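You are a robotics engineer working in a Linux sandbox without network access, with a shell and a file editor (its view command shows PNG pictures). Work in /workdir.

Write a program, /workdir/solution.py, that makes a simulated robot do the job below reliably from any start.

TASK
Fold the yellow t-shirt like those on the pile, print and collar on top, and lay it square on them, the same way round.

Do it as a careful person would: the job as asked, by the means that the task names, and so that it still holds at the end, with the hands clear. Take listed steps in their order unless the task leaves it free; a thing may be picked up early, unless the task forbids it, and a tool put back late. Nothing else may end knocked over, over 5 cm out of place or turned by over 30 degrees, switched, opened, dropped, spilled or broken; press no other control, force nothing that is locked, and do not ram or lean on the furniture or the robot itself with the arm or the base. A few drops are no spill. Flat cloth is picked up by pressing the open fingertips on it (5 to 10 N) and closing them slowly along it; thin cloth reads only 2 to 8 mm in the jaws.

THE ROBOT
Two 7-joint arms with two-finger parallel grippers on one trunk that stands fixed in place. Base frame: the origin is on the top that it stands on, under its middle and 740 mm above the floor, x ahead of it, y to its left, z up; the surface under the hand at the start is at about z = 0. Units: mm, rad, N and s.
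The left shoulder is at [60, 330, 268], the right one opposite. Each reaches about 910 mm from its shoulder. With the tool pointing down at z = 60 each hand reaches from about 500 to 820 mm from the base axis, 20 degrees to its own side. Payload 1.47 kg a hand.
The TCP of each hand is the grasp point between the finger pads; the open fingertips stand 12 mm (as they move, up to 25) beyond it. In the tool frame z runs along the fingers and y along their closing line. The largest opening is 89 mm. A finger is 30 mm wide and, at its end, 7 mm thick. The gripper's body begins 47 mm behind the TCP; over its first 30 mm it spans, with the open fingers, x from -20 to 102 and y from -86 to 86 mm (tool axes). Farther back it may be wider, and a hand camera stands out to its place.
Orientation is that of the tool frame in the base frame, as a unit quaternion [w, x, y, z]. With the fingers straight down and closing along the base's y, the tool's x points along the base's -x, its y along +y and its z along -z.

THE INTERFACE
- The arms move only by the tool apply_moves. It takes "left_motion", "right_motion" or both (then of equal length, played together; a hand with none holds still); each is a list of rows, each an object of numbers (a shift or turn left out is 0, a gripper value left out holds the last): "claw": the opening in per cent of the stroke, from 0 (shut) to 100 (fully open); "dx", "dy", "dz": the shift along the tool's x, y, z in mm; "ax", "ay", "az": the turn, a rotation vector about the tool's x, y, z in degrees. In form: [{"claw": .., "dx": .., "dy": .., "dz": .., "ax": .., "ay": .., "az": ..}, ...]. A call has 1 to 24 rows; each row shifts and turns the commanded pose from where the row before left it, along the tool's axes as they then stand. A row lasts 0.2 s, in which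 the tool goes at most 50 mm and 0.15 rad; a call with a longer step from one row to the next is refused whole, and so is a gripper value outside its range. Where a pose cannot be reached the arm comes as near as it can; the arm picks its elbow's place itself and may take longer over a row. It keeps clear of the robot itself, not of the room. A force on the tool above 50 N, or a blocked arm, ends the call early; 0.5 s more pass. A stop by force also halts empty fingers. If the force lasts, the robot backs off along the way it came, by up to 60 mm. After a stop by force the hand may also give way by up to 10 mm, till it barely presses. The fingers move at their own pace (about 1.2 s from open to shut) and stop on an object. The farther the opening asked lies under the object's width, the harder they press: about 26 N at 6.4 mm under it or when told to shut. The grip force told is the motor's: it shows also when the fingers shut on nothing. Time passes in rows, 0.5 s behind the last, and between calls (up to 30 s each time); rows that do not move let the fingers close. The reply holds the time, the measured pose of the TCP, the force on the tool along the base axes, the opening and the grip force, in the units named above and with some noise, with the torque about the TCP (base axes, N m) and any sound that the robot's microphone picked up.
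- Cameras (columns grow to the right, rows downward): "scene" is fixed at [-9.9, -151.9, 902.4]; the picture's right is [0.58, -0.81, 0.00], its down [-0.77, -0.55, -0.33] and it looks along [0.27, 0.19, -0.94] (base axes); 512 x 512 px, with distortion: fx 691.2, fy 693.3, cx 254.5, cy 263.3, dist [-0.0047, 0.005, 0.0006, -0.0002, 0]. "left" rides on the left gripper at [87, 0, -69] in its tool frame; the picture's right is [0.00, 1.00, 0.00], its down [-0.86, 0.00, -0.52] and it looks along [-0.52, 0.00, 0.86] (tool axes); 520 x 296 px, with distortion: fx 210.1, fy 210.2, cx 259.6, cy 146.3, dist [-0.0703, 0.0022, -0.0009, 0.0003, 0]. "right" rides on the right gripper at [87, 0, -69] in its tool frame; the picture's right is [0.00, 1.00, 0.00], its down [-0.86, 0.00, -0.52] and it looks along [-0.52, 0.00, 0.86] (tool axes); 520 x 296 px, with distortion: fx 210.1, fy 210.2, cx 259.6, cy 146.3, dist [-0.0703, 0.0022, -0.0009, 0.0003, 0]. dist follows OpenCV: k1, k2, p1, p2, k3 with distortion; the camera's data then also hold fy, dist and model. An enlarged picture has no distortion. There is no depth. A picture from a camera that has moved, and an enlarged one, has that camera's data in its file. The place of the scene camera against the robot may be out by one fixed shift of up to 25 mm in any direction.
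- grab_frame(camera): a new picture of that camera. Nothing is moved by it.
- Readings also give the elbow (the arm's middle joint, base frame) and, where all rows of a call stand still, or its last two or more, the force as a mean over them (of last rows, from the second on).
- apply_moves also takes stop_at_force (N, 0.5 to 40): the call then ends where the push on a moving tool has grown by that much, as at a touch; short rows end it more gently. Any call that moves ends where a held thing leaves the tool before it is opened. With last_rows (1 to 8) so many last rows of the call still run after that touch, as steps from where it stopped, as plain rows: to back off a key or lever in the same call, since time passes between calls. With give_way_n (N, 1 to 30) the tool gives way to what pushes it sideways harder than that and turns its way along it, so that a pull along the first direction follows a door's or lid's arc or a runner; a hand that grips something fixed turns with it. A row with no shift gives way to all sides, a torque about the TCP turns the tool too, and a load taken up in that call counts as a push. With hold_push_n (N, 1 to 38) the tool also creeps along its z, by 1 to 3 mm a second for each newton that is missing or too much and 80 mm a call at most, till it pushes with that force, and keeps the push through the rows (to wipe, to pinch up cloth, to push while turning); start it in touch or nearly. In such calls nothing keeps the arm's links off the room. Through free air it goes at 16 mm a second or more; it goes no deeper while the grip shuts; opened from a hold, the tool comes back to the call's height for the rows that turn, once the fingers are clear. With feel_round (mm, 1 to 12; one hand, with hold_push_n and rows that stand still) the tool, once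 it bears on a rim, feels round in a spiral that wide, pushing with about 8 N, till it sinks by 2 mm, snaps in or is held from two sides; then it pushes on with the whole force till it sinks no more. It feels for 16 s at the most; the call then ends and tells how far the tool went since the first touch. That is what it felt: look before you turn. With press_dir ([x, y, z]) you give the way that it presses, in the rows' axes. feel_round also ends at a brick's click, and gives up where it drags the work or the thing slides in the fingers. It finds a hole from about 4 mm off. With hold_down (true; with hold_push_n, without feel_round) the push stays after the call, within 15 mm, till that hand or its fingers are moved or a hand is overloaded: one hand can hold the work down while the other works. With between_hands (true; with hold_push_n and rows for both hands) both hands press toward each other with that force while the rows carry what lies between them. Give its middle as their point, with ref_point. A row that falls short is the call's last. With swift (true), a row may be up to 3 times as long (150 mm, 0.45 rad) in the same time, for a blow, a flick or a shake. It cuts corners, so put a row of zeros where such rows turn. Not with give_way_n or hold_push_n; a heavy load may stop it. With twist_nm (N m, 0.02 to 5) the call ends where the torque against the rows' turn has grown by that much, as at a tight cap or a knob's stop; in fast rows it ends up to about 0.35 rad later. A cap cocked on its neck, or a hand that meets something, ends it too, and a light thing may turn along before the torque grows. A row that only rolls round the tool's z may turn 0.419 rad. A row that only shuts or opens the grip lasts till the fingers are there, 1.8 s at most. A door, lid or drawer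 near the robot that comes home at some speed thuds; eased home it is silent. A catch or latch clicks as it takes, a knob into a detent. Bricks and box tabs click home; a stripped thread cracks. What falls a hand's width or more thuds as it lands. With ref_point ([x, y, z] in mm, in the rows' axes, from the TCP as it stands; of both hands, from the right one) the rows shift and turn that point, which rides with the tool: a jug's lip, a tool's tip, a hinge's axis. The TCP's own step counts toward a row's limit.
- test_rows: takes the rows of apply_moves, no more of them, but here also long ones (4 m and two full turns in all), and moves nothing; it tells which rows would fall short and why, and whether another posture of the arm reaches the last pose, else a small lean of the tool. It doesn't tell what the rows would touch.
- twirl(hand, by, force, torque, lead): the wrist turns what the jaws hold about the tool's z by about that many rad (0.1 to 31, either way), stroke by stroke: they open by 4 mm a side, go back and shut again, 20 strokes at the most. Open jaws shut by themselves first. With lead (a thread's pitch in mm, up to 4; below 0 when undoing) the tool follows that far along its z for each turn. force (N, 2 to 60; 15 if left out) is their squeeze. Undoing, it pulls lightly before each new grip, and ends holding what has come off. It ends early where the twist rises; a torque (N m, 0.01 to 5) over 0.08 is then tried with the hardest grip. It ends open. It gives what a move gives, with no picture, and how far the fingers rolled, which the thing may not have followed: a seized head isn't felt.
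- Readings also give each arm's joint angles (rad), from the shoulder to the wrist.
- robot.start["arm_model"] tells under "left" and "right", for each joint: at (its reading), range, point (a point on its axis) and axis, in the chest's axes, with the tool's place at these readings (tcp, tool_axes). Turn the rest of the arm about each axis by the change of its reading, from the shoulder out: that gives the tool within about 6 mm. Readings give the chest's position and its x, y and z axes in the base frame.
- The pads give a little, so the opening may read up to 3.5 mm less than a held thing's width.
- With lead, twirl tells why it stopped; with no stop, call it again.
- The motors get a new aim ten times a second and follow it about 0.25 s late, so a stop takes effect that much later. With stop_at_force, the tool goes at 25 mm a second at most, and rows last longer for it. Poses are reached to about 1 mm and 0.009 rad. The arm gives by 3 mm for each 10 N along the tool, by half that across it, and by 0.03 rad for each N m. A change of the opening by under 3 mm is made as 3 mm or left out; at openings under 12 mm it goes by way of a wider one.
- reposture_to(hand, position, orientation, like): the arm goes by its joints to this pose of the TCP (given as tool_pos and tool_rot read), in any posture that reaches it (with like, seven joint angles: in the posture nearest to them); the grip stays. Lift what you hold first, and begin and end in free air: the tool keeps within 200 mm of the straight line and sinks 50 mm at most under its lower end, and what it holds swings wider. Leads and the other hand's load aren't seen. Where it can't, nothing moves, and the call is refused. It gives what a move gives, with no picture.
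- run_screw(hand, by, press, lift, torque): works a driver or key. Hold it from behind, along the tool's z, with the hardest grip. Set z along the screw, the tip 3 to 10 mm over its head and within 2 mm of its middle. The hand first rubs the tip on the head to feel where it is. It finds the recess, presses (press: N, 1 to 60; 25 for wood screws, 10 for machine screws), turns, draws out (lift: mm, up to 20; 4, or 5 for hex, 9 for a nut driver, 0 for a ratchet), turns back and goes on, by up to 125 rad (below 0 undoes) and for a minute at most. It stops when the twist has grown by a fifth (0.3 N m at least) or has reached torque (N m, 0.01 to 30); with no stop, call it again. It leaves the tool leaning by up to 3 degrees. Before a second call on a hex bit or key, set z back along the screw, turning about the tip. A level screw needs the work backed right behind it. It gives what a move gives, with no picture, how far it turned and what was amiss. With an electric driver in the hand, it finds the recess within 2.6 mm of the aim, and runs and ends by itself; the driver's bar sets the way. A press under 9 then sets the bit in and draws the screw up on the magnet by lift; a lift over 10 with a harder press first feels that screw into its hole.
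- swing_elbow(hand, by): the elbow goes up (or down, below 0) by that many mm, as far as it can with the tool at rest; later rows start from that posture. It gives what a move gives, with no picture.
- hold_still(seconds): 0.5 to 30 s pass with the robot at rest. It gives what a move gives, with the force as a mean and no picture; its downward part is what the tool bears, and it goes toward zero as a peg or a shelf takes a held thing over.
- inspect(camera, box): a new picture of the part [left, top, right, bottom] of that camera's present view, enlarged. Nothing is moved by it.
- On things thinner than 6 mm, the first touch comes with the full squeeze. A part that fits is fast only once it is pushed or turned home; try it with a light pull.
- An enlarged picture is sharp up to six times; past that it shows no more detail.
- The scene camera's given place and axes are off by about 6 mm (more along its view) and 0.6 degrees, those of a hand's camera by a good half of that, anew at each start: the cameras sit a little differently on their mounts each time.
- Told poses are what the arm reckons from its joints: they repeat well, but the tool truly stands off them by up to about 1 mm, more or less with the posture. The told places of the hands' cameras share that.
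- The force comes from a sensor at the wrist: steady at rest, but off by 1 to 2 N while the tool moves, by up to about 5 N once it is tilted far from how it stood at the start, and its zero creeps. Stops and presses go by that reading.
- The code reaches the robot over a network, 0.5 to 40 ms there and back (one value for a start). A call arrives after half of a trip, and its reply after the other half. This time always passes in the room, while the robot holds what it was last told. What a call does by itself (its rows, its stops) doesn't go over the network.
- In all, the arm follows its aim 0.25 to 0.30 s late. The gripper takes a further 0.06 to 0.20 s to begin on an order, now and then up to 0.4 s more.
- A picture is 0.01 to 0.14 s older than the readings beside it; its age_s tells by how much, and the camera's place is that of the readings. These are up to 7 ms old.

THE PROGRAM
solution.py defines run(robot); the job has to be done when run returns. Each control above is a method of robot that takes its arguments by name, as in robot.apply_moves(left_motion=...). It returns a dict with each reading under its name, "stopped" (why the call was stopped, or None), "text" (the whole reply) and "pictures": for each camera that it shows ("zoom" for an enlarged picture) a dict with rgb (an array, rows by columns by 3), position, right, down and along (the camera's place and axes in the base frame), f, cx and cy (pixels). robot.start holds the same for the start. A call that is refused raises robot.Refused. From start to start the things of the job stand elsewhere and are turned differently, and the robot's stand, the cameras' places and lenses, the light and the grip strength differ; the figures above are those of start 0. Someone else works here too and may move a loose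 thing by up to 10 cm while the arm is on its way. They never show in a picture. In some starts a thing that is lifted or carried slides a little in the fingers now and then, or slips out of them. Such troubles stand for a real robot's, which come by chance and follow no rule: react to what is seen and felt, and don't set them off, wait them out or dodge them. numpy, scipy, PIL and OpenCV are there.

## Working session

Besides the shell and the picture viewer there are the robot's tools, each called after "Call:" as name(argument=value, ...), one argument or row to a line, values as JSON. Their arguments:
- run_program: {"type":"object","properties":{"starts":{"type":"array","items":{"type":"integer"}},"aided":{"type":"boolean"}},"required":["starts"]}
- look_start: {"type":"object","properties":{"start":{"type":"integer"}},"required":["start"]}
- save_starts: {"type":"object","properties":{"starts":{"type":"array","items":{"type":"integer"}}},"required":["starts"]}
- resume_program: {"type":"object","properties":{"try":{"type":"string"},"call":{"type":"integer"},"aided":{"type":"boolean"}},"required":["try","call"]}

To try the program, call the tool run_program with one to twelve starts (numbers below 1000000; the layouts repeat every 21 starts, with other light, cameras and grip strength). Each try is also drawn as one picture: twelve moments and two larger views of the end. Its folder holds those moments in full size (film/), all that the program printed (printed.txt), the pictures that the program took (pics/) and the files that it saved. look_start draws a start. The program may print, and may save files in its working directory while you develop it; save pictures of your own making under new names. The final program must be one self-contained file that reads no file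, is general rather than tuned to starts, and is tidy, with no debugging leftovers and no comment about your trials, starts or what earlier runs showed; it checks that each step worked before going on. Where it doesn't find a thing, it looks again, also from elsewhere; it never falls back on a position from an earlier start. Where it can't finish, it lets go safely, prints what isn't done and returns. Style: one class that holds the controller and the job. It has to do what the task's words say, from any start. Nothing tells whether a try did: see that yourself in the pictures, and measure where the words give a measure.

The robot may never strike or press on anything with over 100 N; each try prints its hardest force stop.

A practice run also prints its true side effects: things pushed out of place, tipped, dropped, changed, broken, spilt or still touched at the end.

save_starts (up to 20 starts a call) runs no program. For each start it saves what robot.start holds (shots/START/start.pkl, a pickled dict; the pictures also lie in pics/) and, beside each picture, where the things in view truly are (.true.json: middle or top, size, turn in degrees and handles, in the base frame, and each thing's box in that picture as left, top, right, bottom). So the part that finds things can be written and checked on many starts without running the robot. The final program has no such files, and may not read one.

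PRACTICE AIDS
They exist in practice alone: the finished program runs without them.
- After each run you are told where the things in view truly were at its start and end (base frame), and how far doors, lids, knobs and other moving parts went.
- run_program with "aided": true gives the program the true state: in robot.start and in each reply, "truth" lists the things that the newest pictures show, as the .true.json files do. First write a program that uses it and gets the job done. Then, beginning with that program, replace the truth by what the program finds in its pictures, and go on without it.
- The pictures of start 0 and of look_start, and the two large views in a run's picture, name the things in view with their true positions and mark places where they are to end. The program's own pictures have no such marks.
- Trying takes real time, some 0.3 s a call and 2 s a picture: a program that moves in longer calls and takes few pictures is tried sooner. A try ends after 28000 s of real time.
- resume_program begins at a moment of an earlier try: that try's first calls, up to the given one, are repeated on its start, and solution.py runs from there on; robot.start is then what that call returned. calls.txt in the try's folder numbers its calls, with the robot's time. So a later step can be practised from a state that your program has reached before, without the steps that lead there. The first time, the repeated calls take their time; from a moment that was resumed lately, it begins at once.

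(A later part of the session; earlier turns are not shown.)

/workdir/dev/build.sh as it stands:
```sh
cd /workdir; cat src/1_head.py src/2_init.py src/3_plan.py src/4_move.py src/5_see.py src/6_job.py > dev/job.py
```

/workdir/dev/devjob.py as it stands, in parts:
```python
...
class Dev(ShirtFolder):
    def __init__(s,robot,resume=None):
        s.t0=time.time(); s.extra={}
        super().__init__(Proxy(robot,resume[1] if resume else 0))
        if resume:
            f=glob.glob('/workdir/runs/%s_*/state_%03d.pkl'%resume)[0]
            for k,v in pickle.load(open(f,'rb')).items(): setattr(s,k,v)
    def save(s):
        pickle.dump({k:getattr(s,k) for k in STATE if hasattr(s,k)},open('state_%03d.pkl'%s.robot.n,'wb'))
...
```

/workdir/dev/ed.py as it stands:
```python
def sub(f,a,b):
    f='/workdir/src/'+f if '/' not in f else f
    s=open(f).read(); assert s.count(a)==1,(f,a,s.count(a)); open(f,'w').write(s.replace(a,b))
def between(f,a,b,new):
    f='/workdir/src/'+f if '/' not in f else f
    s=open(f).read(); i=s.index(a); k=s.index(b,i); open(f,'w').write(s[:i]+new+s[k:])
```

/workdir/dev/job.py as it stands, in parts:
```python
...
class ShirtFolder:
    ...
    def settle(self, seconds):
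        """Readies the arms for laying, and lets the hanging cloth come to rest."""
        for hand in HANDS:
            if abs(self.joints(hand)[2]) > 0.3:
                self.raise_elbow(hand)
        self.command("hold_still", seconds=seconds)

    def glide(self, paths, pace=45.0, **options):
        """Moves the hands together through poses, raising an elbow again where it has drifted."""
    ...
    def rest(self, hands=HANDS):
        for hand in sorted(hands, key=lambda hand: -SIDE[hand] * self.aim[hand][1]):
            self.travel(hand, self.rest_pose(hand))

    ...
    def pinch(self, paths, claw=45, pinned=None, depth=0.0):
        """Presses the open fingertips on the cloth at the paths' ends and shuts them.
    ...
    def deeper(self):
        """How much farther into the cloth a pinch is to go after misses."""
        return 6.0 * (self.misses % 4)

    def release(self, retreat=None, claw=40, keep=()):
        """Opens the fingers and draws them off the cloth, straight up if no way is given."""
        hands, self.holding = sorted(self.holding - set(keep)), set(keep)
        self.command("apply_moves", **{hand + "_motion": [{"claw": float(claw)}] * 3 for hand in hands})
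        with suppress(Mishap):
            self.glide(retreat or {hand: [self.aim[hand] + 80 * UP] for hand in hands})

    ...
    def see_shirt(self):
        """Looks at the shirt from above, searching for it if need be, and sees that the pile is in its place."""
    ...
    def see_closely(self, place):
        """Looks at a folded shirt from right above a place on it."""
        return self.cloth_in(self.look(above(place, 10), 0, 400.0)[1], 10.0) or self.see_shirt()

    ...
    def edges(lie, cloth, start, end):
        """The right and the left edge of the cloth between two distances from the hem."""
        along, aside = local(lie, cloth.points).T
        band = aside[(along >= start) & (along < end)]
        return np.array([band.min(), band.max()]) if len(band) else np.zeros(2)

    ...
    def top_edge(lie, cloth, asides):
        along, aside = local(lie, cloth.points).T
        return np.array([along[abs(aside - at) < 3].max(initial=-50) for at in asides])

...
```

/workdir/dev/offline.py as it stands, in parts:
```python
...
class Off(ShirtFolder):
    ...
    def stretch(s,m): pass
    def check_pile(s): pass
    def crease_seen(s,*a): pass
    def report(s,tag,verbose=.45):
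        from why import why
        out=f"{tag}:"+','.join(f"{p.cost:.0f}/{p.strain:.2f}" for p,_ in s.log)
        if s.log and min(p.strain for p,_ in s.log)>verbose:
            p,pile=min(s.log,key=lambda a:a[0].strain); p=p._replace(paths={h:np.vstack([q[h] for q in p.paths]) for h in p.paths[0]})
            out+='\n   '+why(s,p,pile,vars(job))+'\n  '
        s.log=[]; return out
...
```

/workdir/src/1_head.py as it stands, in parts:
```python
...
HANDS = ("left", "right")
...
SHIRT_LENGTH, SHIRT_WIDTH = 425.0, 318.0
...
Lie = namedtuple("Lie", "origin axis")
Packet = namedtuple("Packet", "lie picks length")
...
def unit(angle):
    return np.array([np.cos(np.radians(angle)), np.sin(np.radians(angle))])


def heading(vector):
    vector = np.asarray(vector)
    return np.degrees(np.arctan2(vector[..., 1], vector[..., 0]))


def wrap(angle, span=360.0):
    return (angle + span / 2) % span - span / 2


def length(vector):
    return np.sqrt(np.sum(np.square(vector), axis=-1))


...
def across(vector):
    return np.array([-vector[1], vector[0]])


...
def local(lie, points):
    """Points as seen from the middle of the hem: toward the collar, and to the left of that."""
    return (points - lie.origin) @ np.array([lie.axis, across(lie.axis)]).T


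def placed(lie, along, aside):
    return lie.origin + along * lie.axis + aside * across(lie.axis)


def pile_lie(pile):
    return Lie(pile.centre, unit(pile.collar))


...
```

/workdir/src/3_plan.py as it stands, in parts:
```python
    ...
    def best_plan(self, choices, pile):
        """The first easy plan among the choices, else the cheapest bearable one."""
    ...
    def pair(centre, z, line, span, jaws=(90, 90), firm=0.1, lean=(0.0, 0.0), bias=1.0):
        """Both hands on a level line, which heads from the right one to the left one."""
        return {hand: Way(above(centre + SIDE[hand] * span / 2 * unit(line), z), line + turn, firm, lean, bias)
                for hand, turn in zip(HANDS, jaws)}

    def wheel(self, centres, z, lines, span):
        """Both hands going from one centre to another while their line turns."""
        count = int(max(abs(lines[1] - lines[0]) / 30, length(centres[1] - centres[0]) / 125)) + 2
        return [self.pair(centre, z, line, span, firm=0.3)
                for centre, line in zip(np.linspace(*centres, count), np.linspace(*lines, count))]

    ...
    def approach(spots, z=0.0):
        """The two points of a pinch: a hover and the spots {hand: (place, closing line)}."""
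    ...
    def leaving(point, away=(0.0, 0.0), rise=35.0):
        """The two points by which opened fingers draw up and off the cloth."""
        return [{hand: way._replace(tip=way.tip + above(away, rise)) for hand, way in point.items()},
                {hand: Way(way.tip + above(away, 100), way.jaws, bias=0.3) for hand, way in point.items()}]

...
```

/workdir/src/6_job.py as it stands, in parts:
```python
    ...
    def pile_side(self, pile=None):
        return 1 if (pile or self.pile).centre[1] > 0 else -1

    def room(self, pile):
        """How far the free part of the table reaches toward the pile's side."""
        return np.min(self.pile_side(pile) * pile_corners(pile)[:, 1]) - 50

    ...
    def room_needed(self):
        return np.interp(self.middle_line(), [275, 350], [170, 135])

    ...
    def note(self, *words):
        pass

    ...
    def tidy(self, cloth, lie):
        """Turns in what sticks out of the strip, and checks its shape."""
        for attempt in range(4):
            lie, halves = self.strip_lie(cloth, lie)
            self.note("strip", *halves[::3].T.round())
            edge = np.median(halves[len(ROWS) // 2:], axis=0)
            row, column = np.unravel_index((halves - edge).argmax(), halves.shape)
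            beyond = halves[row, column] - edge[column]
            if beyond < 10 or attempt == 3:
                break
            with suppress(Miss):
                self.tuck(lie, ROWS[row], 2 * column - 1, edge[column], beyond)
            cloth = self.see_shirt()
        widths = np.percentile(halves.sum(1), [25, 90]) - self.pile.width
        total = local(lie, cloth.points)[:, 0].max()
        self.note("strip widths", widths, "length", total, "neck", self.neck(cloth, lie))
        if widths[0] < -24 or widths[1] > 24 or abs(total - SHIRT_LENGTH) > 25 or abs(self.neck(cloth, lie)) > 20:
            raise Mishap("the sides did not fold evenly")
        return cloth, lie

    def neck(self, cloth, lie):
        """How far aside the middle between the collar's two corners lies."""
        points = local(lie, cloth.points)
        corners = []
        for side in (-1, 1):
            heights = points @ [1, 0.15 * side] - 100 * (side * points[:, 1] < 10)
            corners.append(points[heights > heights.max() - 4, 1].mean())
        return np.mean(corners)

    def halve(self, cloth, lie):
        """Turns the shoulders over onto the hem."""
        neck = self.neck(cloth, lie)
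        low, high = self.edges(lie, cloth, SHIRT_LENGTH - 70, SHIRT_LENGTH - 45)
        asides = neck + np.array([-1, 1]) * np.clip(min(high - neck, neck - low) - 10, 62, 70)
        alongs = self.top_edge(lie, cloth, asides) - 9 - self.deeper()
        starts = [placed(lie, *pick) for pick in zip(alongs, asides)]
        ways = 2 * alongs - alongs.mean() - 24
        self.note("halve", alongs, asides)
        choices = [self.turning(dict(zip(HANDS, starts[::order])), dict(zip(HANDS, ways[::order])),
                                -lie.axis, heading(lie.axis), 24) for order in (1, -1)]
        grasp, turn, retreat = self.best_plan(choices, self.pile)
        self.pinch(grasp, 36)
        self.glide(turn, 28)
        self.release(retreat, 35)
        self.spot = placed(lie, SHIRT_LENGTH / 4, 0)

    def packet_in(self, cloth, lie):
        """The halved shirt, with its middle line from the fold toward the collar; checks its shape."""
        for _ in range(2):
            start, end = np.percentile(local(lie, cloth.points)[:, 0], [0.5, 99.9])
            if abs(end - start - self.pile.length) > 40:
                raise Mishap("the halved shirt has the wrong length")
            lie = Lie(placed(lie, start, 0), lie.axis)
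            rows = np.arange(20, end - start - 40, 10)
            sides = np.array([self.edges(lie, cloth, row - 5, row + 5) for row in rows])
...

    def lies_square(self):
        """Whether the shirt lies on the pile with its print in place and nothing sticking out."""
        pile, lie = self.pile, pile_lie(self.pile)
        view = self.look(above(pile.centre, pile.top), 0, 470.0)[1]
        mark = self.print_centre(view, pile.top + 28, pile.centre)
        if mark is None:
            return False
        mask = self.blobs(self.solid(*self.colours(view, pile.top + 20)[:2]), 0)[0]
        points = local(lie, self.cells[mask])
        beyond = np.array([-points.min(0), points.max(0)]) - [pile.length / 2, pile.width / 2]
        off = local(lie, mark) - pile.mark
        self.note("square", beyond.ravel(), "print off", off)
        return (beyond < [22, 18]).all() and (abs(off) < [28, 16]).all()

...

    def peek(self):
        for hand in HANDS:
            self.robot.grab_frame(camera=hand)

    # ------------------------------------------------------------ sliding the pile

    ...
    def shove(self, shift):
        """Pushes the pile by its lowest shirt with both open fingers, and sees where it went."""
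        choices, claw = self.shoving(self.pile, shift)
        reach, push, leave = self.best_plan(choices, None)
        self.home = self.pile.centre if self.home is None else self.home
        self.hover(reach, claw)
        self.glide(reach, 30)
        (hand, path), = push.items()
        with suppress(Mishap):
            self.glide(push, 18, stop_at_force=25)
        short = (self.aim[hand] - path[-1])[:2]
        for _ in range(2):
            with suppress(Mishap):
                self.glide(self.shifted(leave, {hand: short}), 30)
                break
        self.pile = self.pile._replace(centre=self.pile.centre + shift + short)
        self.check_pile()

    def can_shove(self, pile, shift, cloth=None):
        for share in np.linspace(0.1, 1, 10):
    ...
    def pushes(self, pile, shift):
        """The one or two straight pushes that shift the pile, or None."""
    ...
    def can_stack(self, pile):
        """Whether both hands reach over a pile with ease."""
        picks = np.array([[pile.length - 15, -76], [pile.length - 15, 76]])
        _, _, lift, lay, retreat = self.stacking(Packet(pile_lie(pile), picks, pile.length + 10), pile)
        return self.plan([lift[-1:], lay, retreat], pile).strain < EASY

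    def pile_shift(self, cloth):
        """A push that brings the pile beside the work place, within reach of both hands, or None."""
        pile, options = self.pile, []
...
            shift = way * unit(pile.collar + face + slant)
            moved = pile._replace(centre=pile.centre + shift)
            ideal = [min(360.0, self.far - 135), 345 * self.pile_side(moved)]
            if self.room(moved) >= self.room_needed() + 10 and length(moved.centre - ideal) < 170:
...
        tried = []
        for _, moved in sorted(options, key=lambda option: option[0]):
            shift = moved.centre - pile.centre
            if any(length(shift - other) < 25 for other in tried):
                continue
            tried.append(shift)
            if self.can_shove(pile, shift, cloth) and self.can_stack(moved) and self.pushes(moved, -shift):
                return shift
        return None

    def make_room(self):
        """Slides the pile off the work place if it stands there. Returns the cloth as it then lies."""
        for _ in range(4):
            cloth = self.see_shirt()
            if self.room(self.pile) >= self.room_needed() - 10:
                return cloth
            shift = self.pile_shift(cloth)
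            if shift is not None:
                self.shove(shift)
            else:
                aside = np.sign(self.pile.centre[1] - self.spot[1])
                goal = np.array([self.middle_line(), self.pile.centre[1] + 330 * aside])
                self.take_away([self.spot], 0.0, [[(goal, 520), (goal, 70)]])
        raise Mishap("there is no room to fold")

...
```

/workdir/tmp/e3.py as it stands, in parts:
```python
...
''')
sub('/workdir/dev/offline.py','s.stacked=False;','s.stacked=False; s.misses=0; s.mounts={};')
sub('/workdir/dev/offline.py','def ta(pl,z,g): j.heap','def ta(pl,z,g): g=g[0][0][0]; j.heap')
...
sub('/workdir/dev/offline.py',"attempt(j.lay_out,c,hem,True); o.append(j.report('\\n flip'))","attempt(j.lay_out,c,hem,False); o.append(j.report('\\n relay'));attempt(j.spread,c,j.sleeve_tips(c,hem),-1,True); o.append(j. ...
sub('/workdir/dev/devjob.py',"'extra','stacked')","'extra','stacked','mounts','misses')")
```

```bash
cd /workdir; tail -6 tmp/o1.txt; cat > tmp/e4.py <<'E'
import sys; sys.path.insert(0,'dev')
from ed import *
between('6_job.py','    def pile_shift(','    def make_room(','''    def last_push(self, pile, cloth):
        """A push that brings a pile beside the work place, within reach of both hands, or None."""
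        options, tried = [], []
        for face, slant, way in product(range(0, 360, 90), range(-15, 16, 5), range(40, 520, 20)):
            moved = pile._replace(centre=pile.centre + way * unit(pile.collar + face + slant))
            ideal = [min(360.0, self.far - 135), 345 * self.pile_side(moved)]
            if self.room(moved) >= self.room_needed() + 10 and length(moved.centre - ideal) < 170:
                options.append((length(moved.centre - ideal) / 50 + way / 300 + (slant / 14) ** 4, moved))
        home = self.pile.centre if self.home is None else self.home
        for _, moved in sorted(options, key=lambda option: option[0]):
            shift = moved.centre - pile.centre
            if any(length(shift - other) < 25 for other in tried):
                continue
            tried.append(shift)
            if self.can_shove(pile, shift, cloth) and self.can_stack(moved) and self.pushes(moved, home - moved.centre):
                return shift
        return None

    def pile_shift(self, cloth):
        """The first of one or two pushes that bring the pile beside the work place, or None."""
        pile = self.pile
        shift = self.last_push(pile, cloth)
        if shift is not None:
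            return shift
        for way, face in product((80, 130), range(0, 360, 90)):
            step = way * unit(pile.collar + face)
            moved = pile._replace(centre=pile.centre + step)
            if self.can_shove(pile, step, cloth) and self.last_push(moved, cloth) is not None:
                return step
        return None

''')
sub('6_job.py','''        for _ in range(4):
            cloth = self.see_shirt()
            if self.room''','''        for _ in range(6):
            cloth = self.see_shirt()
            if self.room''')
sub('6_job.py','''        self.check_pile()
        for _ in range(3):
            if self.can_stack''','''        self.check_pile()
        for _ in range(4):
            if self.can_stack''')
sub('/workdir/dev/offline.py',"out=f\"{tag}:\"+','.join(f\"{p.cost:.0f}/{p.strain:.2f}\" for p,_ in s.log)","out=f\"{tag}:\"+','.join(f\"{p.cost:.0f}/{p.strain:.2f}\" for p,_ in s.log[-4:])")
sub('/workdir/dev/offline.py',"    def check_pile(s): pass","    def check_pile(s): print('   pile at',s.pile.centre.round())")
E
python3 tmp/e4.py && bash dev/build.sh; (python3 dev/offline.py 1 9 > tmp/o1.txt 2>&1 &) ; python3 dev/offline.py 13 10 ; sleep 5; cat tmp/o1.txt
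```

```text
== 5 bring [299. 328.]:11/0.00,21/0.07,53/0.82,258/1.58,53/0.82,258/1.58,52/0.81,259/1.58,53/0.82,258/1.58,52/0.81,259/1.58,53/0.82,258/1.58,52/0.81,259/1.58,53/0.82,258/1.58,52/0.81,259/1.58,53/0.82,258/1.58,51/0.80,252/0.34,11/0.00,12/0.02 work [360.   -65.52] trail:0/0.00 trail:1/0.00 trail:0/0.00 spread:1/0.00 spread2:2/0.00 spread2:6/0.17 lay:5/0.04 lay:10/0.00 
 relay:6/0.06 respread:2/0.00 fold:12/0.30 fold:5/0.04 halve:37/1.63,10/0.02 stack [299. 328.]:21/0.07,33/0.14,33/0.14 back [array([ 27.36, -75.18])] 17s
== 6 work [360.   0.] trail:3/0.00 trail:0/0.00 trail:0/0.00 spread:1/0.00 spread2:2/0.00 spread2:2/0.00 lay:7/0.00 lay:9/0.03 
 relay:6/0.02 respread:3/0.02 fold:5/0.01 fold:5/0.04 halve:18/0.11,12/0.03 stack [389. 411.]:526/18.73,23/0.32,7/0.01,14/0.00,23/0.32,7/0.01,21/0.04,21/0.04 back [array([-174.73,  131.67])] 13s
== 8 bring [ 362. -342.]:14/0.05,4/0.00,13/0.01,14/0.05,34/0.07 work [360.    49.72] trail:3/0.00 trail:0/0.00 trail:1/0.00 spread:2/0.00 spread2:5/0.12 spread2:2/0.00 lay:5/0.00 lay:11/0.06 
 relay:4/0.00 respread:2/0.01 fold:5/0.02 fold:9/0.15 halve:18/0.03,17/0.23 stack [ 362. -342.]:4/0.00,14/0.04,14/0.04 back [array([-103.28,  194.25])] 14s
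   pile at [213. 640.]
   pile at [342. 624.]
   pile at [357. 345.]
   pile at [384. 571.]
   pile at [390. 618.]
   pile at [213. 640.]
== 13 work [330.   0.] trail:5/0.08 trail:0/0.00 trail:0/0.00 spread:0/0.00 spread2:2/0.01 spread2:2/0.01 lay:6/0.01 lay:12/0.08 
 relay:5/0.01 respread:3/0.03 fold:7/0.06 fold:6/0.02 halve:17/0.10,11/0.03 stack [357. 345.]:14/0.00,8/0.08,15/0.07,15/0.07 back [array([ 27.77, 226.19]), array([-171.46,   69.27])] 273s
   pile at [343. 342.]
   pile at [343. 342.]
   pile at [277. 111.]
== 10 bring [343. 342.]:7/0.06,20/0.08,13/0.01,35/0.09 work [360.   -29.46] trail:4/0.00 trail:1/0.00 trail:0/0.00 spread:2/0.00 spread2:2/0.01 spread2:3/0.04 lay:5/0.01 lay:9/0.04 
 relay:5/0.01 respread:3/0.01 fold:7/0.09 fold:5/0.02 halve:21/0.11,9/0.01 stack [343. 342.]:7/0.06,17/0.03,17/0.03 back [array([ -66.15, -230.7 ])] 17s
   pile at [354. 355.]
   pile at [354. 355.]
   pile at [ 305. -105.]
   pile at [204. -80.]
== 1 aside [ 360. -410.] bring [354. 355.]:11/0.00,25/0.16,40/0.31,127/0.78 work [360.   -20.65] trail:6/0.08 trail:1/0.00 trail:0/0.00 spread:2/0.00 spread2:2/0.01 spread2:3/0.02 lay:6/0.01 lay:9/0.02 
 relay:6/0.01 respread:3/0.01 fold:6/0.05 fold:5/0.03 halve:29/1.19,9/0.02 stack [354. 355.]:4/0.01,22/0.37,22/0.37 back [array([ -48.37, -460.22]), array([-101.39,   25.28])] 23s
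   pile at [290. 692.]
   pile at [367. 671.]
   pile at [339. 353.]
   pile at [412. 622.]
   pile at [281. 657.]
   pile at [290. 692.]
== 9 work [360.   0.] trail:6/0.08 trail:0/0.00 trail:0/0.00 spread:1/0.00 spread2:2/0.00 spread2:2/0.00 lay:7/0.00 lay:9/0.03 
 relay:6/0.02 respread:3/0.02 fold:5/0.01 fold:5/0.04 halve:18/0.11,12/0.03 stack [339. 353.]:15/0.00,8/0.02,16/0.05,16/0.05 back [array([ 72.16, 269.31]), array([-121.55,   70.17])] 242s
MISHAP the arms cannot reach
== 9 work [360.   0.] trail:6/0.08 trail:0/0.00 trail:0/0.00 spread:1/0.00 spread2:2/0.00 spread2:2/0.00 lay:7/0.00 lay:9/0.03 
 relay:6/0.02 respread:3/0.02 fold:5/0.01 fold:5/0.04 halve:18/0.11,12/0.03 stack [290. 692.]:8971/187.51,14/0.00,22/0.14,91/2.62,91/2.61,91/2.63,91/2.65,91/2.65,91/2.62,91/2.63,91/2.61,93/2.81,230/11.51,12/0.00,90/2.43,231/11.92,619/50.13,12/0.00,90/2.39,218/3.21,15/0.06,90/2.09,13/0.04,91/2.50,237/2.39,177/1.76,14/0.05,90/2.01,21/0.39,90/2.26,12/0.01,100/3.42,68/1.84,233/12.40,13/0.00,91/2.59,522/40.24,30/0.00,91/1.88,12/0.04,91/2.37,266/5.09,69/1.90,67/1.83,11/0.01,100/3.47,12/0.01,100/3.37,3595/336.22,23/0.12,92/2.50,111/3.74,159/0.94,265/8.74,323/5.31,29/0.35,91/1.77,11/0.00,91/2.60,13/0.00,91/2.00,38/0.40,91/2.12,69/1.97,67/1.82,12/0.01,101/3.33,11/0.00,100/3.53,362/5.02,246/7.79,49/0.58,28/0.63,14/0.00,22/0.09,92/3.27,246/14.64,13/0.05,74/1.94,240/13.75,12/0.00,75/1.97,163/1.70,24/0.53,13/0.00,74/1.90,11/0.00,87/2.92,156/1.29,16/0.11,69/1.46,161/1.06,11/0.00,87/2.92,25/0.23,69/1.49,11/0.00,87/2.91,12/0.01,118/5.54,65/1.75,257/16.49,13/0.00,73/1.91,235/13.02,245/7.82,41/0.54,12/0.00,76/2.01,11/0.01,119/5.73,65/1.74,66/1.76,12/0.01,118/5.39,186/2.10,28/0.00,110/4.71,11/0.00,87/2.90,3552/336.25,266/4.98,270/8.76,30/0.02,68/1.22,11/0.00,87/2.93,13/0.00,70/1.49,55/0.84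,66/1.77,86/3.23,12/0.01,118/5.28,11/0.00,118/4.53,266/5.09,259/5.23,67/0.79,33/0.53,14/0.00,19/0.04,118/4.17,117/4.05,117/4.00,118/4.17,117/4.00,117/4.05,119/4.22,118/4.11,118/4.11,119/4.22,117/4.19,447/31.29,12/0.00,124/3.82,12/0.02,122/3.57,448/31.09,465/33.70,4018/376.18,13/0.01,128/3.58,12/0.00,126/4.12,3531/329.66,13/0.00,116/2.30,297/2.81,14/0.01,132/4.14,84/3.08,12/0.01,116/4.43,12/0.02,129/4.45,487/36.27,443/30.34,371/5.13,11/0.00,121/3.39,25/0.21,129/3.41,82/2.91,86/3.26,11/0.01,117/4.61,12/0.01,115/4.28,18/0.21,137/4.82,241/2.49,312/3.72,377/4.93,328/5.36,21/0.39,117/2.02,13/0.00,116/2.25,30/0.00,135/4.15,88/3.43,80/2.75,12/0.01,115/4.16,11/0.00,119/4.81,374/5.20,280/5.12,33/0.18,143/5.14,14/0.04,118/2.01,14/0.00,22/0.04,214/10.48,438/29.65,11/0.00,236/12.25,302/3.19,443/30.26,433/28.91,11/0.00,238/12.30,12/0.01,229/10.54,11/0.00,235/12.21,148/5.22,12/0.01,203/9.55,292/1.50,12/0.00,236/11.15,293/2.52,148/5.22,148/5.21,12/0.01,204/9.54,11/0.01,203/9.55,13/0.00,225/10.31,11/0.01,182/7.67,98/4.14,445/30.69,11/0.00,234/12.17,426/28.14,377/4.93,13/0.00,277/13.98,11/0.00,239/12.33,11/0.01,181/7.73,91/3.65,107/4.67,12/0.01,185/7.61,268/1.87,148/5.21,13/0.00,221/10.08,4019/376.27,12/0.01,205/9.54,149/5.22,369/4.56,375/5.10,13/0.00,315/17.66,11/0.00,202/9.55,12/0.06,180/7.57,16/0.14,263/12.86,116/5.20,86/3.25,12/0.01,188/7.56,11/0.00,179/7.79,300/2.11,350/5.72,27/0.66,13/0.00,206/8.78,14/0.00,15/0.02,232/12.28,13/0.02,59/1.22,237/13.28,230/11.55,13/0.00,58/1.13,30/0.00,58/1.05,179/1.85,14/0.00,60/1.33,11/0.01,61/1.41,27/0.22,58/0.95,163/1.55,108/3.71,11/0.00,61/1.35,3686/349.18,31/0.08,59/1.19,12/0.00,62/1.47,67/1.81,67/1.81,67/1.81,67/1.81,67/1.81,67/1.81,67/1.81,67/1.81,67/1.81,67/1.81,67/1.81,627/50.94,16/0.12,61/1.45,244/14.37,13/0.00,58/1.07,276/8.24,58/1.00,41/0.54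,160/1.69,258/2.96,110/3.72,12/0.00,62/1.53,44/0.64,299/5.17,245/7.83,11/0.00,60/1.31,26/0.56,74/1.06,358/5.91,273/5.91,94/1.25,31/0.07,58/0.78,13/0.00,18/0.11,123/4.33,123/4.31,124/4.34,123/4.29,124/4.36,123/4.31,124/4.34,123/4.29,123/4.33,124/4.36,111/3.27,276/14.64,11/0.01,132/4.67,11/0.00,132/4.62,269/13.75,283/15.59,263/2.28,13/0.00,124/3.08,12/0.00,132/4.73,13/0.00,126/3.15,243/1.43,270/1.70,13/0.00,123/3.02,76/1.75,12/0.01,104/3.17,12/0.00,132/4.79,290/16.49,265/13.02,301/2.15,11/0.00,132/4.58,17/0.20,135/3.33,76/1.74,77/1.76,11/0.01,103/3.17,12/0.01,104/3.17,13/0.00,223/11.64,305/3.33,234/1.65,285/3.38,377/4.79,13/0.00,138/3.54,12/0.02,127/3.24,22/0.07,217/10.14,77/1.77,125/5.72,12/0.01,105/3.17,11/0.00,185/10.22,236/2.19,372/4.69,31/0.53,13/0.00,141/3.76,14/0.00,14/0.03,490/36.66,13/0.00,76/2.15,523/40.36,452/32.07,13/0.00,74/1.94,23/0.09,78/1.98,3620/338.74,119/3.96,11/0.00,75/2.33,13/0.00,79/2.41,3728/352.68,4029/376.86,19/0.30,76/1.72,117/3.89,123/4.05,11/0.00,74/2.20,31/0.53,11/0.01,77/2.46,76/2.49,76/2.49,76/2.49,76/2.49,76/2.49,76/2.49,76/2.49,76/2.49,76/2.49,76/2.49,76/2.49,448/31.10,13/0.00,81/2.69,607/49.04,13/0.00,73/1.78,334/5.46,39/0.42,82/1.83,195/2.37,302/3.17,30/0.00,86/2.76,115/3.84,128/4.14,13/0.07,78/2.59,30/0.00,80/1.56,371/4.64,275/5.11,14/0.04,75/1.56,11/0.00,73/2.09,51/0.68,376/4.83,267/8.75,63/0.62,31/0.42,79/1.41,16/0.00,13/0.03,254/16.01,14/0.03,51/0.76,245/14.50,156/1.20,14/0.06,51/0.72,34/0.19,47/0.59,18/0.23,72/2.28,12/0.00,56/1.13,30/0.00,48/0.55,3670/348.03,165/1.66,11/0.01,56/1.13,42/0.24,60/1.76,12/0.00,78/2.76,85/3.11,85/3.11,85/3.11,85/3.11,85/3.11,85/3.11,85/3.11,85/3.11,85/3.11,85/3.11,85/3.11,237/13.27,26/0.60,13/0.00,51/0.72,264/4.36,69/0.30,57/0.94,3713/352.83,179/1.85,12/0.00,81/3.04,63/1.20,255/8.47,260/5.29,30/0.41,72/3.04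,11/0.00,56/1.13,107/1.68,261/5.07,253/5.07,149/1.91,42/0.26,56/2.14,13/0.00,66/4.41,14/0.00,14/0.08,421/27.61,13/0.00,119/4.43,441/29.97,282/15.50,13/0.03,83/1.79,16/0.12,125/4.23,316/3.96,149/5.22,11/0.00,115/4.63,13/0.00,125/5.04,136/5.31,265/2.35,13/0.00,97/2.27,11/0.00,77/1.72,296/2.74,149/5.22,24/0.54,11/0.00,118/4.94,109/4.81,109/4.81,109/4.81,109/4.81,109/4.81,109/4.81,109/4.81,109/4.81,109/4.81,109/4.81,109/4.81,272/14.14,13/0.00,131/5.69,448/31.11,12/0.00,84/1.80,376/4.82,30/0.00,129/4.05,25/0.21,144/6.06,3996/374.68,241/1.36,138/5.40,148/5.22,11/0.00,121/5.24,26/0.16,103/2.40,289/1.82,370/4.60,11/0.00,78/1.72,13/0.00,97/2.23,33/0.17,139/5.06,262/2.55,334/5.46,43/0.27,149/6.26,23/0.38,104/2.42,13/0.00,16/0.07,265/11.69,12/0.00,108/2.32,263/12.45,448/29.26,12/0.00,108/2.31,13/0.01,115/2.24,225/1.34,134/3.72,11/0.00,89/1.97,13/0.07,108/2.34,241/1.37,206/1.05,13/0.00,115/2.24,133/3.70,136/3.74,11/0.00,89/1.96,14/0.01,115/2.24,11/0.00,89/1.99,81/1.83,81/1.83,81/1.83,81/1.83,81/1.83,81/1.83,81/1.83,81/1.83,81/1.83,81/1.83,81/1.83,423/26.88,13/0.00,108/2.36,266/13.36,12/0.06,108/2.29,246/2.47,26/0.62,17/0.19,115/2.26,264/2.32,197/1.79,160/6.45,137/3.77,11/0.00,89/2.00,15/0.10,128/2.49,201/1.20,279/1.54,13/0.00,116/2.25,11/0.00,89/1.96,29/0.40,130/2.72,186/0.74,375/5.18,30/0.00,139/2.48,13/0.00,129/2.45,9319/193.73 125s
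== 10 bring [343. 342.]:13/0.01,7/0.06,20/0.08,13/0.01,35/0.09 work [360.   -29.46] trail:4/0.00 trail:1/0.00 trail:0/0.00 spread:2/0.00 spread2:2/0.01 spread2:3/0.04 lay:5/0.01 lay:9/0.04 
 relay:5/0.01 respread:3/0.01 fold:7/0.09 fold:5/0.02 halve:21/0.11,9/0.01 stack [343. 342.]:7/0.06,17/0.03,17/0.03 back [array([ -66.15, -230.7 ])] 29s
== 12 work [360.  -0.] trail:1/0.00 trail:0/0.00 trail:1/0.00 spread:2/0.00 spread2:3/0.00 spread2:3/0.00 lay:7/0.00 lay:11/0.10 
 relay:6/0.00 respread:3/0.00 fold:5/0.04 fold:5/0.01 halve:13/0.04,11/0.14 stack [ 287. -416.]:7/0.04,17/0.05,17/0.05 23s
```

```bash
cd /workdir; cat > tmp/e5.py <<'E'
import sys; sys.path.insert(0,'dev')
from ed import *
between('6_job.py','        total = local(lie, cloth.points)[:, 0].max()\n        asides = self.edges(lie, cloth, total - 65','    def lies_square(','''        total = local(lie, cloth.points)[:, 0].max()
        low, high = self.edges(lie, cloth, total - 65, total - 40) + [15, -15]
        asides = np.array([low, (low + high) / 2, high])
        alongs = self.top_edge(lie, cloth, asides) - 12 - self.deeper()
        alongs[::2] = alongs[::2].min()
        self.note("picks", alongs, asides, total)
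        return Packet(lie, np.column_stack([alongs, asides]), total)

    def stacking(self, packet, pile, hands=HANDS):
        """The stages that lift the packet by its open end and lay it on a pile; one hand takes it in the middle."""
        lie, picks, total = packet
        picks = picks[::2] if len(hands) > 1 else picks[[1, 1]]
        last = 90 + wrap(pile.collar, 180)
        order = 1 if abs(wrap(last - pile.collar - 90)) < 90 else -1
        line = 90 + wrap(heading(order * across(lie.axis)) - 90)
        line = line if abs(line - last) < 180 else line - 360 * np.sign(line - last)
        places = dict(zip(HANDS, (placed(lie, *pick) for pick in picks[::-order])))
        along, aside = np.mean(picks, axis=0)
        centre, span = placed(lie, along, aside), np.ptp(picks[:, 1]) + 2
        target = Lie(placed(pile_lie(pile), -total / 2, aside), unit(pile.collar))
        hang = along - 19
        crest = centre - 90 * lie.axis
        firm = 0.2 if len(hands) > 1 else 1.0
        lift = [self.pair(centre - 40 * lie.axis, 90, line, span, firm=firm)]
        lift += self.wheel((crest, placed(target, -15, 0)), pile.top + hang + 60, (line, last), span, firm)
        lay = [self.pair(placed(target, share * hang, 0), pile.top + rise * hang + 26, last, span,
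                         firm=max(firm, share / 2), lean=-lean * target.axis, bias=2)
               for share, rise, lean in ((-0.08, 0.88, 0), (0.3, 0.68, 0.1), (0.7, 0.36, 0.3), (1, 0, 0.5))]
        stages = [[{hand: point[hand] for hand in hands} for point in stage] for stage in (lift[:1], lift[1:], lay)]
        grasp = self.approach({hand: (places[hand], line + 90) for hand in hands})
        return [grasp, *stages, self.leaving(stages[-1][-1], 48 * target.axis, 0)]

    def stack(self, packet, hands=HANDS):
        """Takes the packet through all its layers beside the collar, and lays it on the pile."""
        grasp, peel, lift, lay, retreat = self.best_plan([self.stacking(packet, self.pile, hands)], self.pile)
        self.pinch(grasp, 46, -packet.lie.axis, 2.6)
        self.glide(peel, 25)
        self.stacked = True
        self.glide(lift, 30)
        self.settle(1.0)
        self.glide(lay, 20)
        self.release(retreat, 35)

''')
sub('3_plan.py','def wheel(self, centres, z, lines, span):','def wheel(self, centres, z, lines, span, firm=0.3):')
sub('3_plan.py','self.pair(centre, z, line, span, firm=0.3)','self.pair(centre, z, line, span, firm=firm)')
sub('6_job.py','''picks = np.array([[pile.length - 15, -76], [pile.length - 15, 76]])''','''picks = np.array([[pile.length - 15, aside] for aside in (-76, 0, 76)])''')
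between('6_job.py','    def peek(','    # ------------------------------------------------------------ sliding','')
sub('/workdir/dev/devjob.py',"glob.glob('/workdir/runs/%s_*/state_%03d.pkl'%resume)","glob.glob('/workdir/runs/%s*/state_%03d.pkl'%resume)")
E
python3 tmp/e5.py && bash dev/build.sh; cat > solution.py <<'E'
import sys; sys.path.insert(0,'/workdir/dev')
from devjob import *
def run(robot):
    j=Dev(robot,('031',130))
    try:
        j.check_pile()
        cloth,lie=j.tidy(j.see_shirt(),Lie(np.array([360.,-250]),np.array([0.,1])))
        j.halve(j.see_closely(placed(lie,SHIRT_LENGTH-40,0)),lie)
        cloth=j.see_closely(placed(lie,SHIRT_LENGTH/5,0)); j.extra['lie']=lie; j.save()
        packet=j.packet_in(cloth,Lie(lie.origin,-lie.axis))
        j.stack(packet,['left'])
        j.note(j.lies_square())
    except Exception: j.note(traceback.format_exc())
    j.rest()
E
cat dev/result.py; cat dev/last.sh
```

```text
"result.py RUN... : the last top view of the pile, rectified, beside the last zoom picture"
import sys,glob,pickle; sys.path.insert(0,'/workdir/dev')
from cam import *
rows=[]
for r in sys.argv[1:]:
  for d in sorted(glob.glob('/workdir/runs/%s*'%r)):
    fs=sorted(glob.glob(d+'/snap_*.pkl')); S=[pickle.load(open(f,'rb')) for f in fs[-2:]]
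    top=S[0] if S[1]['picture']['position'][2]<300 else S[1]
    p=top['pile']; x,y=p.centre; res=.7; box=[int(v) for v in (x-160,x+160,y-160,y+160)]
    im=ortho(top['picture'],*box,res,p.top+22)[0].copy()
    px=lambda q:(int((box[3]-q[1])/res),int((box[1]-q[0])/res))
    a=np.radians(p.collar); u=np.array([np.cos(a),np.sin(a)]); v=np.array([-u[1],u[0]])
    cv2.polylines(im,[np.array([px(p.centre+i*u*p.length/2+k*v*p.width/2) for i,k in((1,1),(1,-1),(-1,-1),(-1,1))])],True,(255,255,255),1)
    for t in top['truth'] or []:
        if 'own_corners' in t:
            for n,q in zip('HHSSN',t['own_corners']+[t['neck']]): cv2.putText(im,n,(px(q)[0]-4,px(q)[1]+4),0,.4,(255,0,0),1)
    z=S[1]['picture']['rgb']; z=cv2.resize(z,(z.shape[1]*im.shape[0]//z.shape[0],im.shape[0]))
    rows.append(np.hstack([im,z]))
Image.fromarray(np.vstack(rows)).save('/workdir/tmp/a.png')
cd /workdir; date; python3 dev/sheet.py last "${1:-pics/*}" ${2:-3} ${3:-520}; d=$(ls -d runs/* | tail -1); echo $d; cut -c1-220 $d/log.txt | tail -${4:-14}
```

Call:
resume_program(
  try="031_start4",
  call=130,
  aided=true,
)

```text
start 4: the program ran to its end; ended at 350 s after 63 calls; force stops 0; side effects: none; picture: runs/040_start4/film.png
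truly, at the start (base frame, mm): yellow t-shirt middle [306.0, -7.0, 26.0], its own corners (two of the hem, then the upper outer ends) [[288.0, -4.0, 1.0], [331.0, -55.0, 1.0], [358.0, -87.0, 5.0], [229.0, 54.0, 1.0]], the middle of its top edge [326.0, -121.0, 1.0], 24% lying open; folded yellow t-shirt middle [351.0, 310.0, 52.0], turned 89.0 degrees; folded yellow t-shirt middle [344.0, 305.0, 31.0], turned 90.0 degrees; folded yellow t-shirt middle [351.0, 314.0, 10.0], turned 88.0 degrees
truly, at the end (base frame, mm): yellow t-shirt middle [399.0, 322.0, 88.0], its own corners (two of the hem, then the upper outer ends) [[371.0, 287.0, 69.0], [376.0, 381.0, 63.0], [458.0, 366.0, 83.0], [445.0, 293.0, 81.0]], the middle of its top edge [277.0, 310.0, 76.0], 22% lying open; folded yellow t-shirt middle [350.0, 317.0, 52.0], turned 91.0 degrees; folded yellow t-shirt middle [342.0, 311.0, 31.0], turned 92.0 degrees; folded yellow t-shirt middle [350.0, 315.0, 10.0], turned 88.0 degrees
```

```bash
cd /workdir; cut -c1-250 runs/040_start4/log.txt; python3 dev/sheet.py last "pics/*zoom*" 4 400 2>&1 | tail -2; cat dev/sheet.py
```

```text
[2s t=243 c131] > check_pile
[14s t=252 c136]   true [[389, -244, 9], [317, -247, 19], [342, 42, 32], [445, 24, 36]] neck [383.0, 161.0, 2.0] 0.52
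[21s t=257 c139]   true [[389, -244, 9], [317, -247, 19], [342, 42, 32], [445, 24, 36]] neck [383.0, 161.0, 2.0] 0.52
[28s t=262 c142]   true [[389, -244, 9], [317, -247, 19], [342, 42, 32], [445, 24, 36]] neck [383.0, 161.0, 2.0] 0.52
[32s t=264 c145]   true [[389, -244, 9], [317, -247, 19], [342, 42, 32], [445, 24, 36]] neck [383.0, 161.0, 2.0] 0.52
[39s t=268 c148]   true [[389, -244, 9], [317, -247, 19], [342, 42, 32], [445, 24, 36]] neck [383.0, 161.0, 2.0] 0.52
[45s t=272 c151]   true [[389, -244, 9], [317, -247, 19], [342, 42, 32], [445, 24, 36]] neck [383.0, 161.0, 2.0] 0.52
[45s t=272 c151] calibrated left 5 [393.6 316.   55.1   0.1  -1.4  -1.3] [1.2 1.7 1.4] [1.9]
[49s t=274 c154]   true [[389, -244, 9], [317, -247, 19], [342, 42, 32], [445, 24, 36]] neck [383.0, 161.0, 2.0] 0.52
[49s t=274 c154]   pile Pile(centre=array([353., 314.]), collar=np.float64(-180.0), length=np.float64(216.0), width=np.float64(182.0), top=np.float64(55.07339377723206), mark=array([-39.9,  -1.3])) 564 [-782.  698.]
[49s t=274 c154] > see_shirt
[53s t=277 c157]   true [[389, -244, 9], [317, -247, 19], [342, 42, 32], [445, 24, 36]] neck [383.0, 161.0, 2.0] 0.52
[53s t=277 c157]   area 76340 print 0
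[53s t=277 c157] strip [82. 82. 84. 92. 95. 97. 95. 94. 93. 92. 92. 91.] [85. 89. 90. 90. 90. 90. 91. 91. 91. 93. 94. 96.]
[53s t=277 c157] strip widths [-1.4  4.7] length 432.2034146933185 neck -3.6718712945678753
[58s t=279 c160]   true [[389, -244, 9], [317, -247, 19], [342, 42, 32], [445, 24, 36]] neck [383.0, 161.0, 2.0] 0.52
[58s t=279 c160] > halve Lie(origin=array([ 354.7, -256. ]), axis=array([0.1, 1. ]))
[58s t=279 c160] halve [412. 406.] [-74.  66.]
[59s t=279 c160] > pinch 36 plans 131/11.04 9/0.01
[143s t=298 c166]   grip [3.3, 1.5]
[250s t=314 c174]   true [[389, -241, 8], [319, -243, 14], [313, -63, 17], [430, -80, 9]] neck [353.0, -235.0, 15.0] 0.26
[250s t=314 c174] packet [-3.2  4. ] crooked -6.451095526215186 print [50.2  4.8] neck -0.5576938311193089
[250s t=314 c174] picks [191.2 193.3 191.2] [-82.2  -4.9  72.4] 211.3055787964916
[250s t=314 c174] > stack Packet(lie=Lie(origin=array([368.9, -47.9]), axis=array([-0.1, -1. ])), picks=array([[191.2, -82.2],
       [193.3,  -4.9],
       [191.2,  72.4]]), length=np.float64(211.3055787964916)) ['left']
[251s t=314 c174] > pinch 46 [0. 1.] 2.6 plans 16/0.13
[274s t=320 c178]   grip [3.6]
[427s t=346 c192]   true [[371, 287, 69], [376, 381, 63], [458, 366, 83], [445, 293, 81]] neck [277.0, 310.0, 76.0] 0.22
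[427s t=346 c192] square [37.  3. -5. -5.] print off [-40.8 -10.5]
[427s t=346 c192] False
import sys,glob,cv2,numpy as np,os
from PIL import Image
def sheet(files,out,cols=3,w=520,h=None):
    ims=[]
    for f in files:
        im=np.array(Image.open(f).convert('RGB')) if isinstance(f,str) else f
        s=w/im.shape[1]
        if h: s=min(s,h/im.shape[0])
        im=cv2.resize(im,None,fx=s,fy=s,interpolation=cv2.INTER_AREA)
        if isinstance(f,str): cv2.putText(im,os.path.basename(f)[:-4],(3,14),0,.5,(255,0,0),1)
        ims.append(im)
    rows=[]
    for i in range(0,len(ims),cols):
        r=ims[i:i+cols]; H=max(a.shape[0] for a in r); row=np.zeros((H,w*cols,3),np.uint8)
        for k,a in enumerate(r): row[:a.shape[0],k*w:k*w+min(w,a.shape[1])]=a[:,:w]
        rows.append(row)
    Image.fromarray(np.vstack(rows)).save(out)
if __name__=='__main__':
    run=sorted(glob.glob('/workdir/runs/*'))[-1] if sys.argv[1]=='last' else glob.glob('/workdir/runs/%s_*'%sys.argv[1])[0]
    pat=sys.argv[2] if len(sys.argv)>2 else 'pics/*'
    fs=[f for f in sorted(glob.glob(run+'/'+pat)) if f.endswith(('.png','.jpg')) and not os.path.basename(f).startswith('000_')]
    sheet(fs,'/workdir/tmp/a.png',int(sys.argv[3]) if len(sys.argv)>3 else 3,int(sys.argv[4]) if len(sys.argv)>4 else 520)
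```

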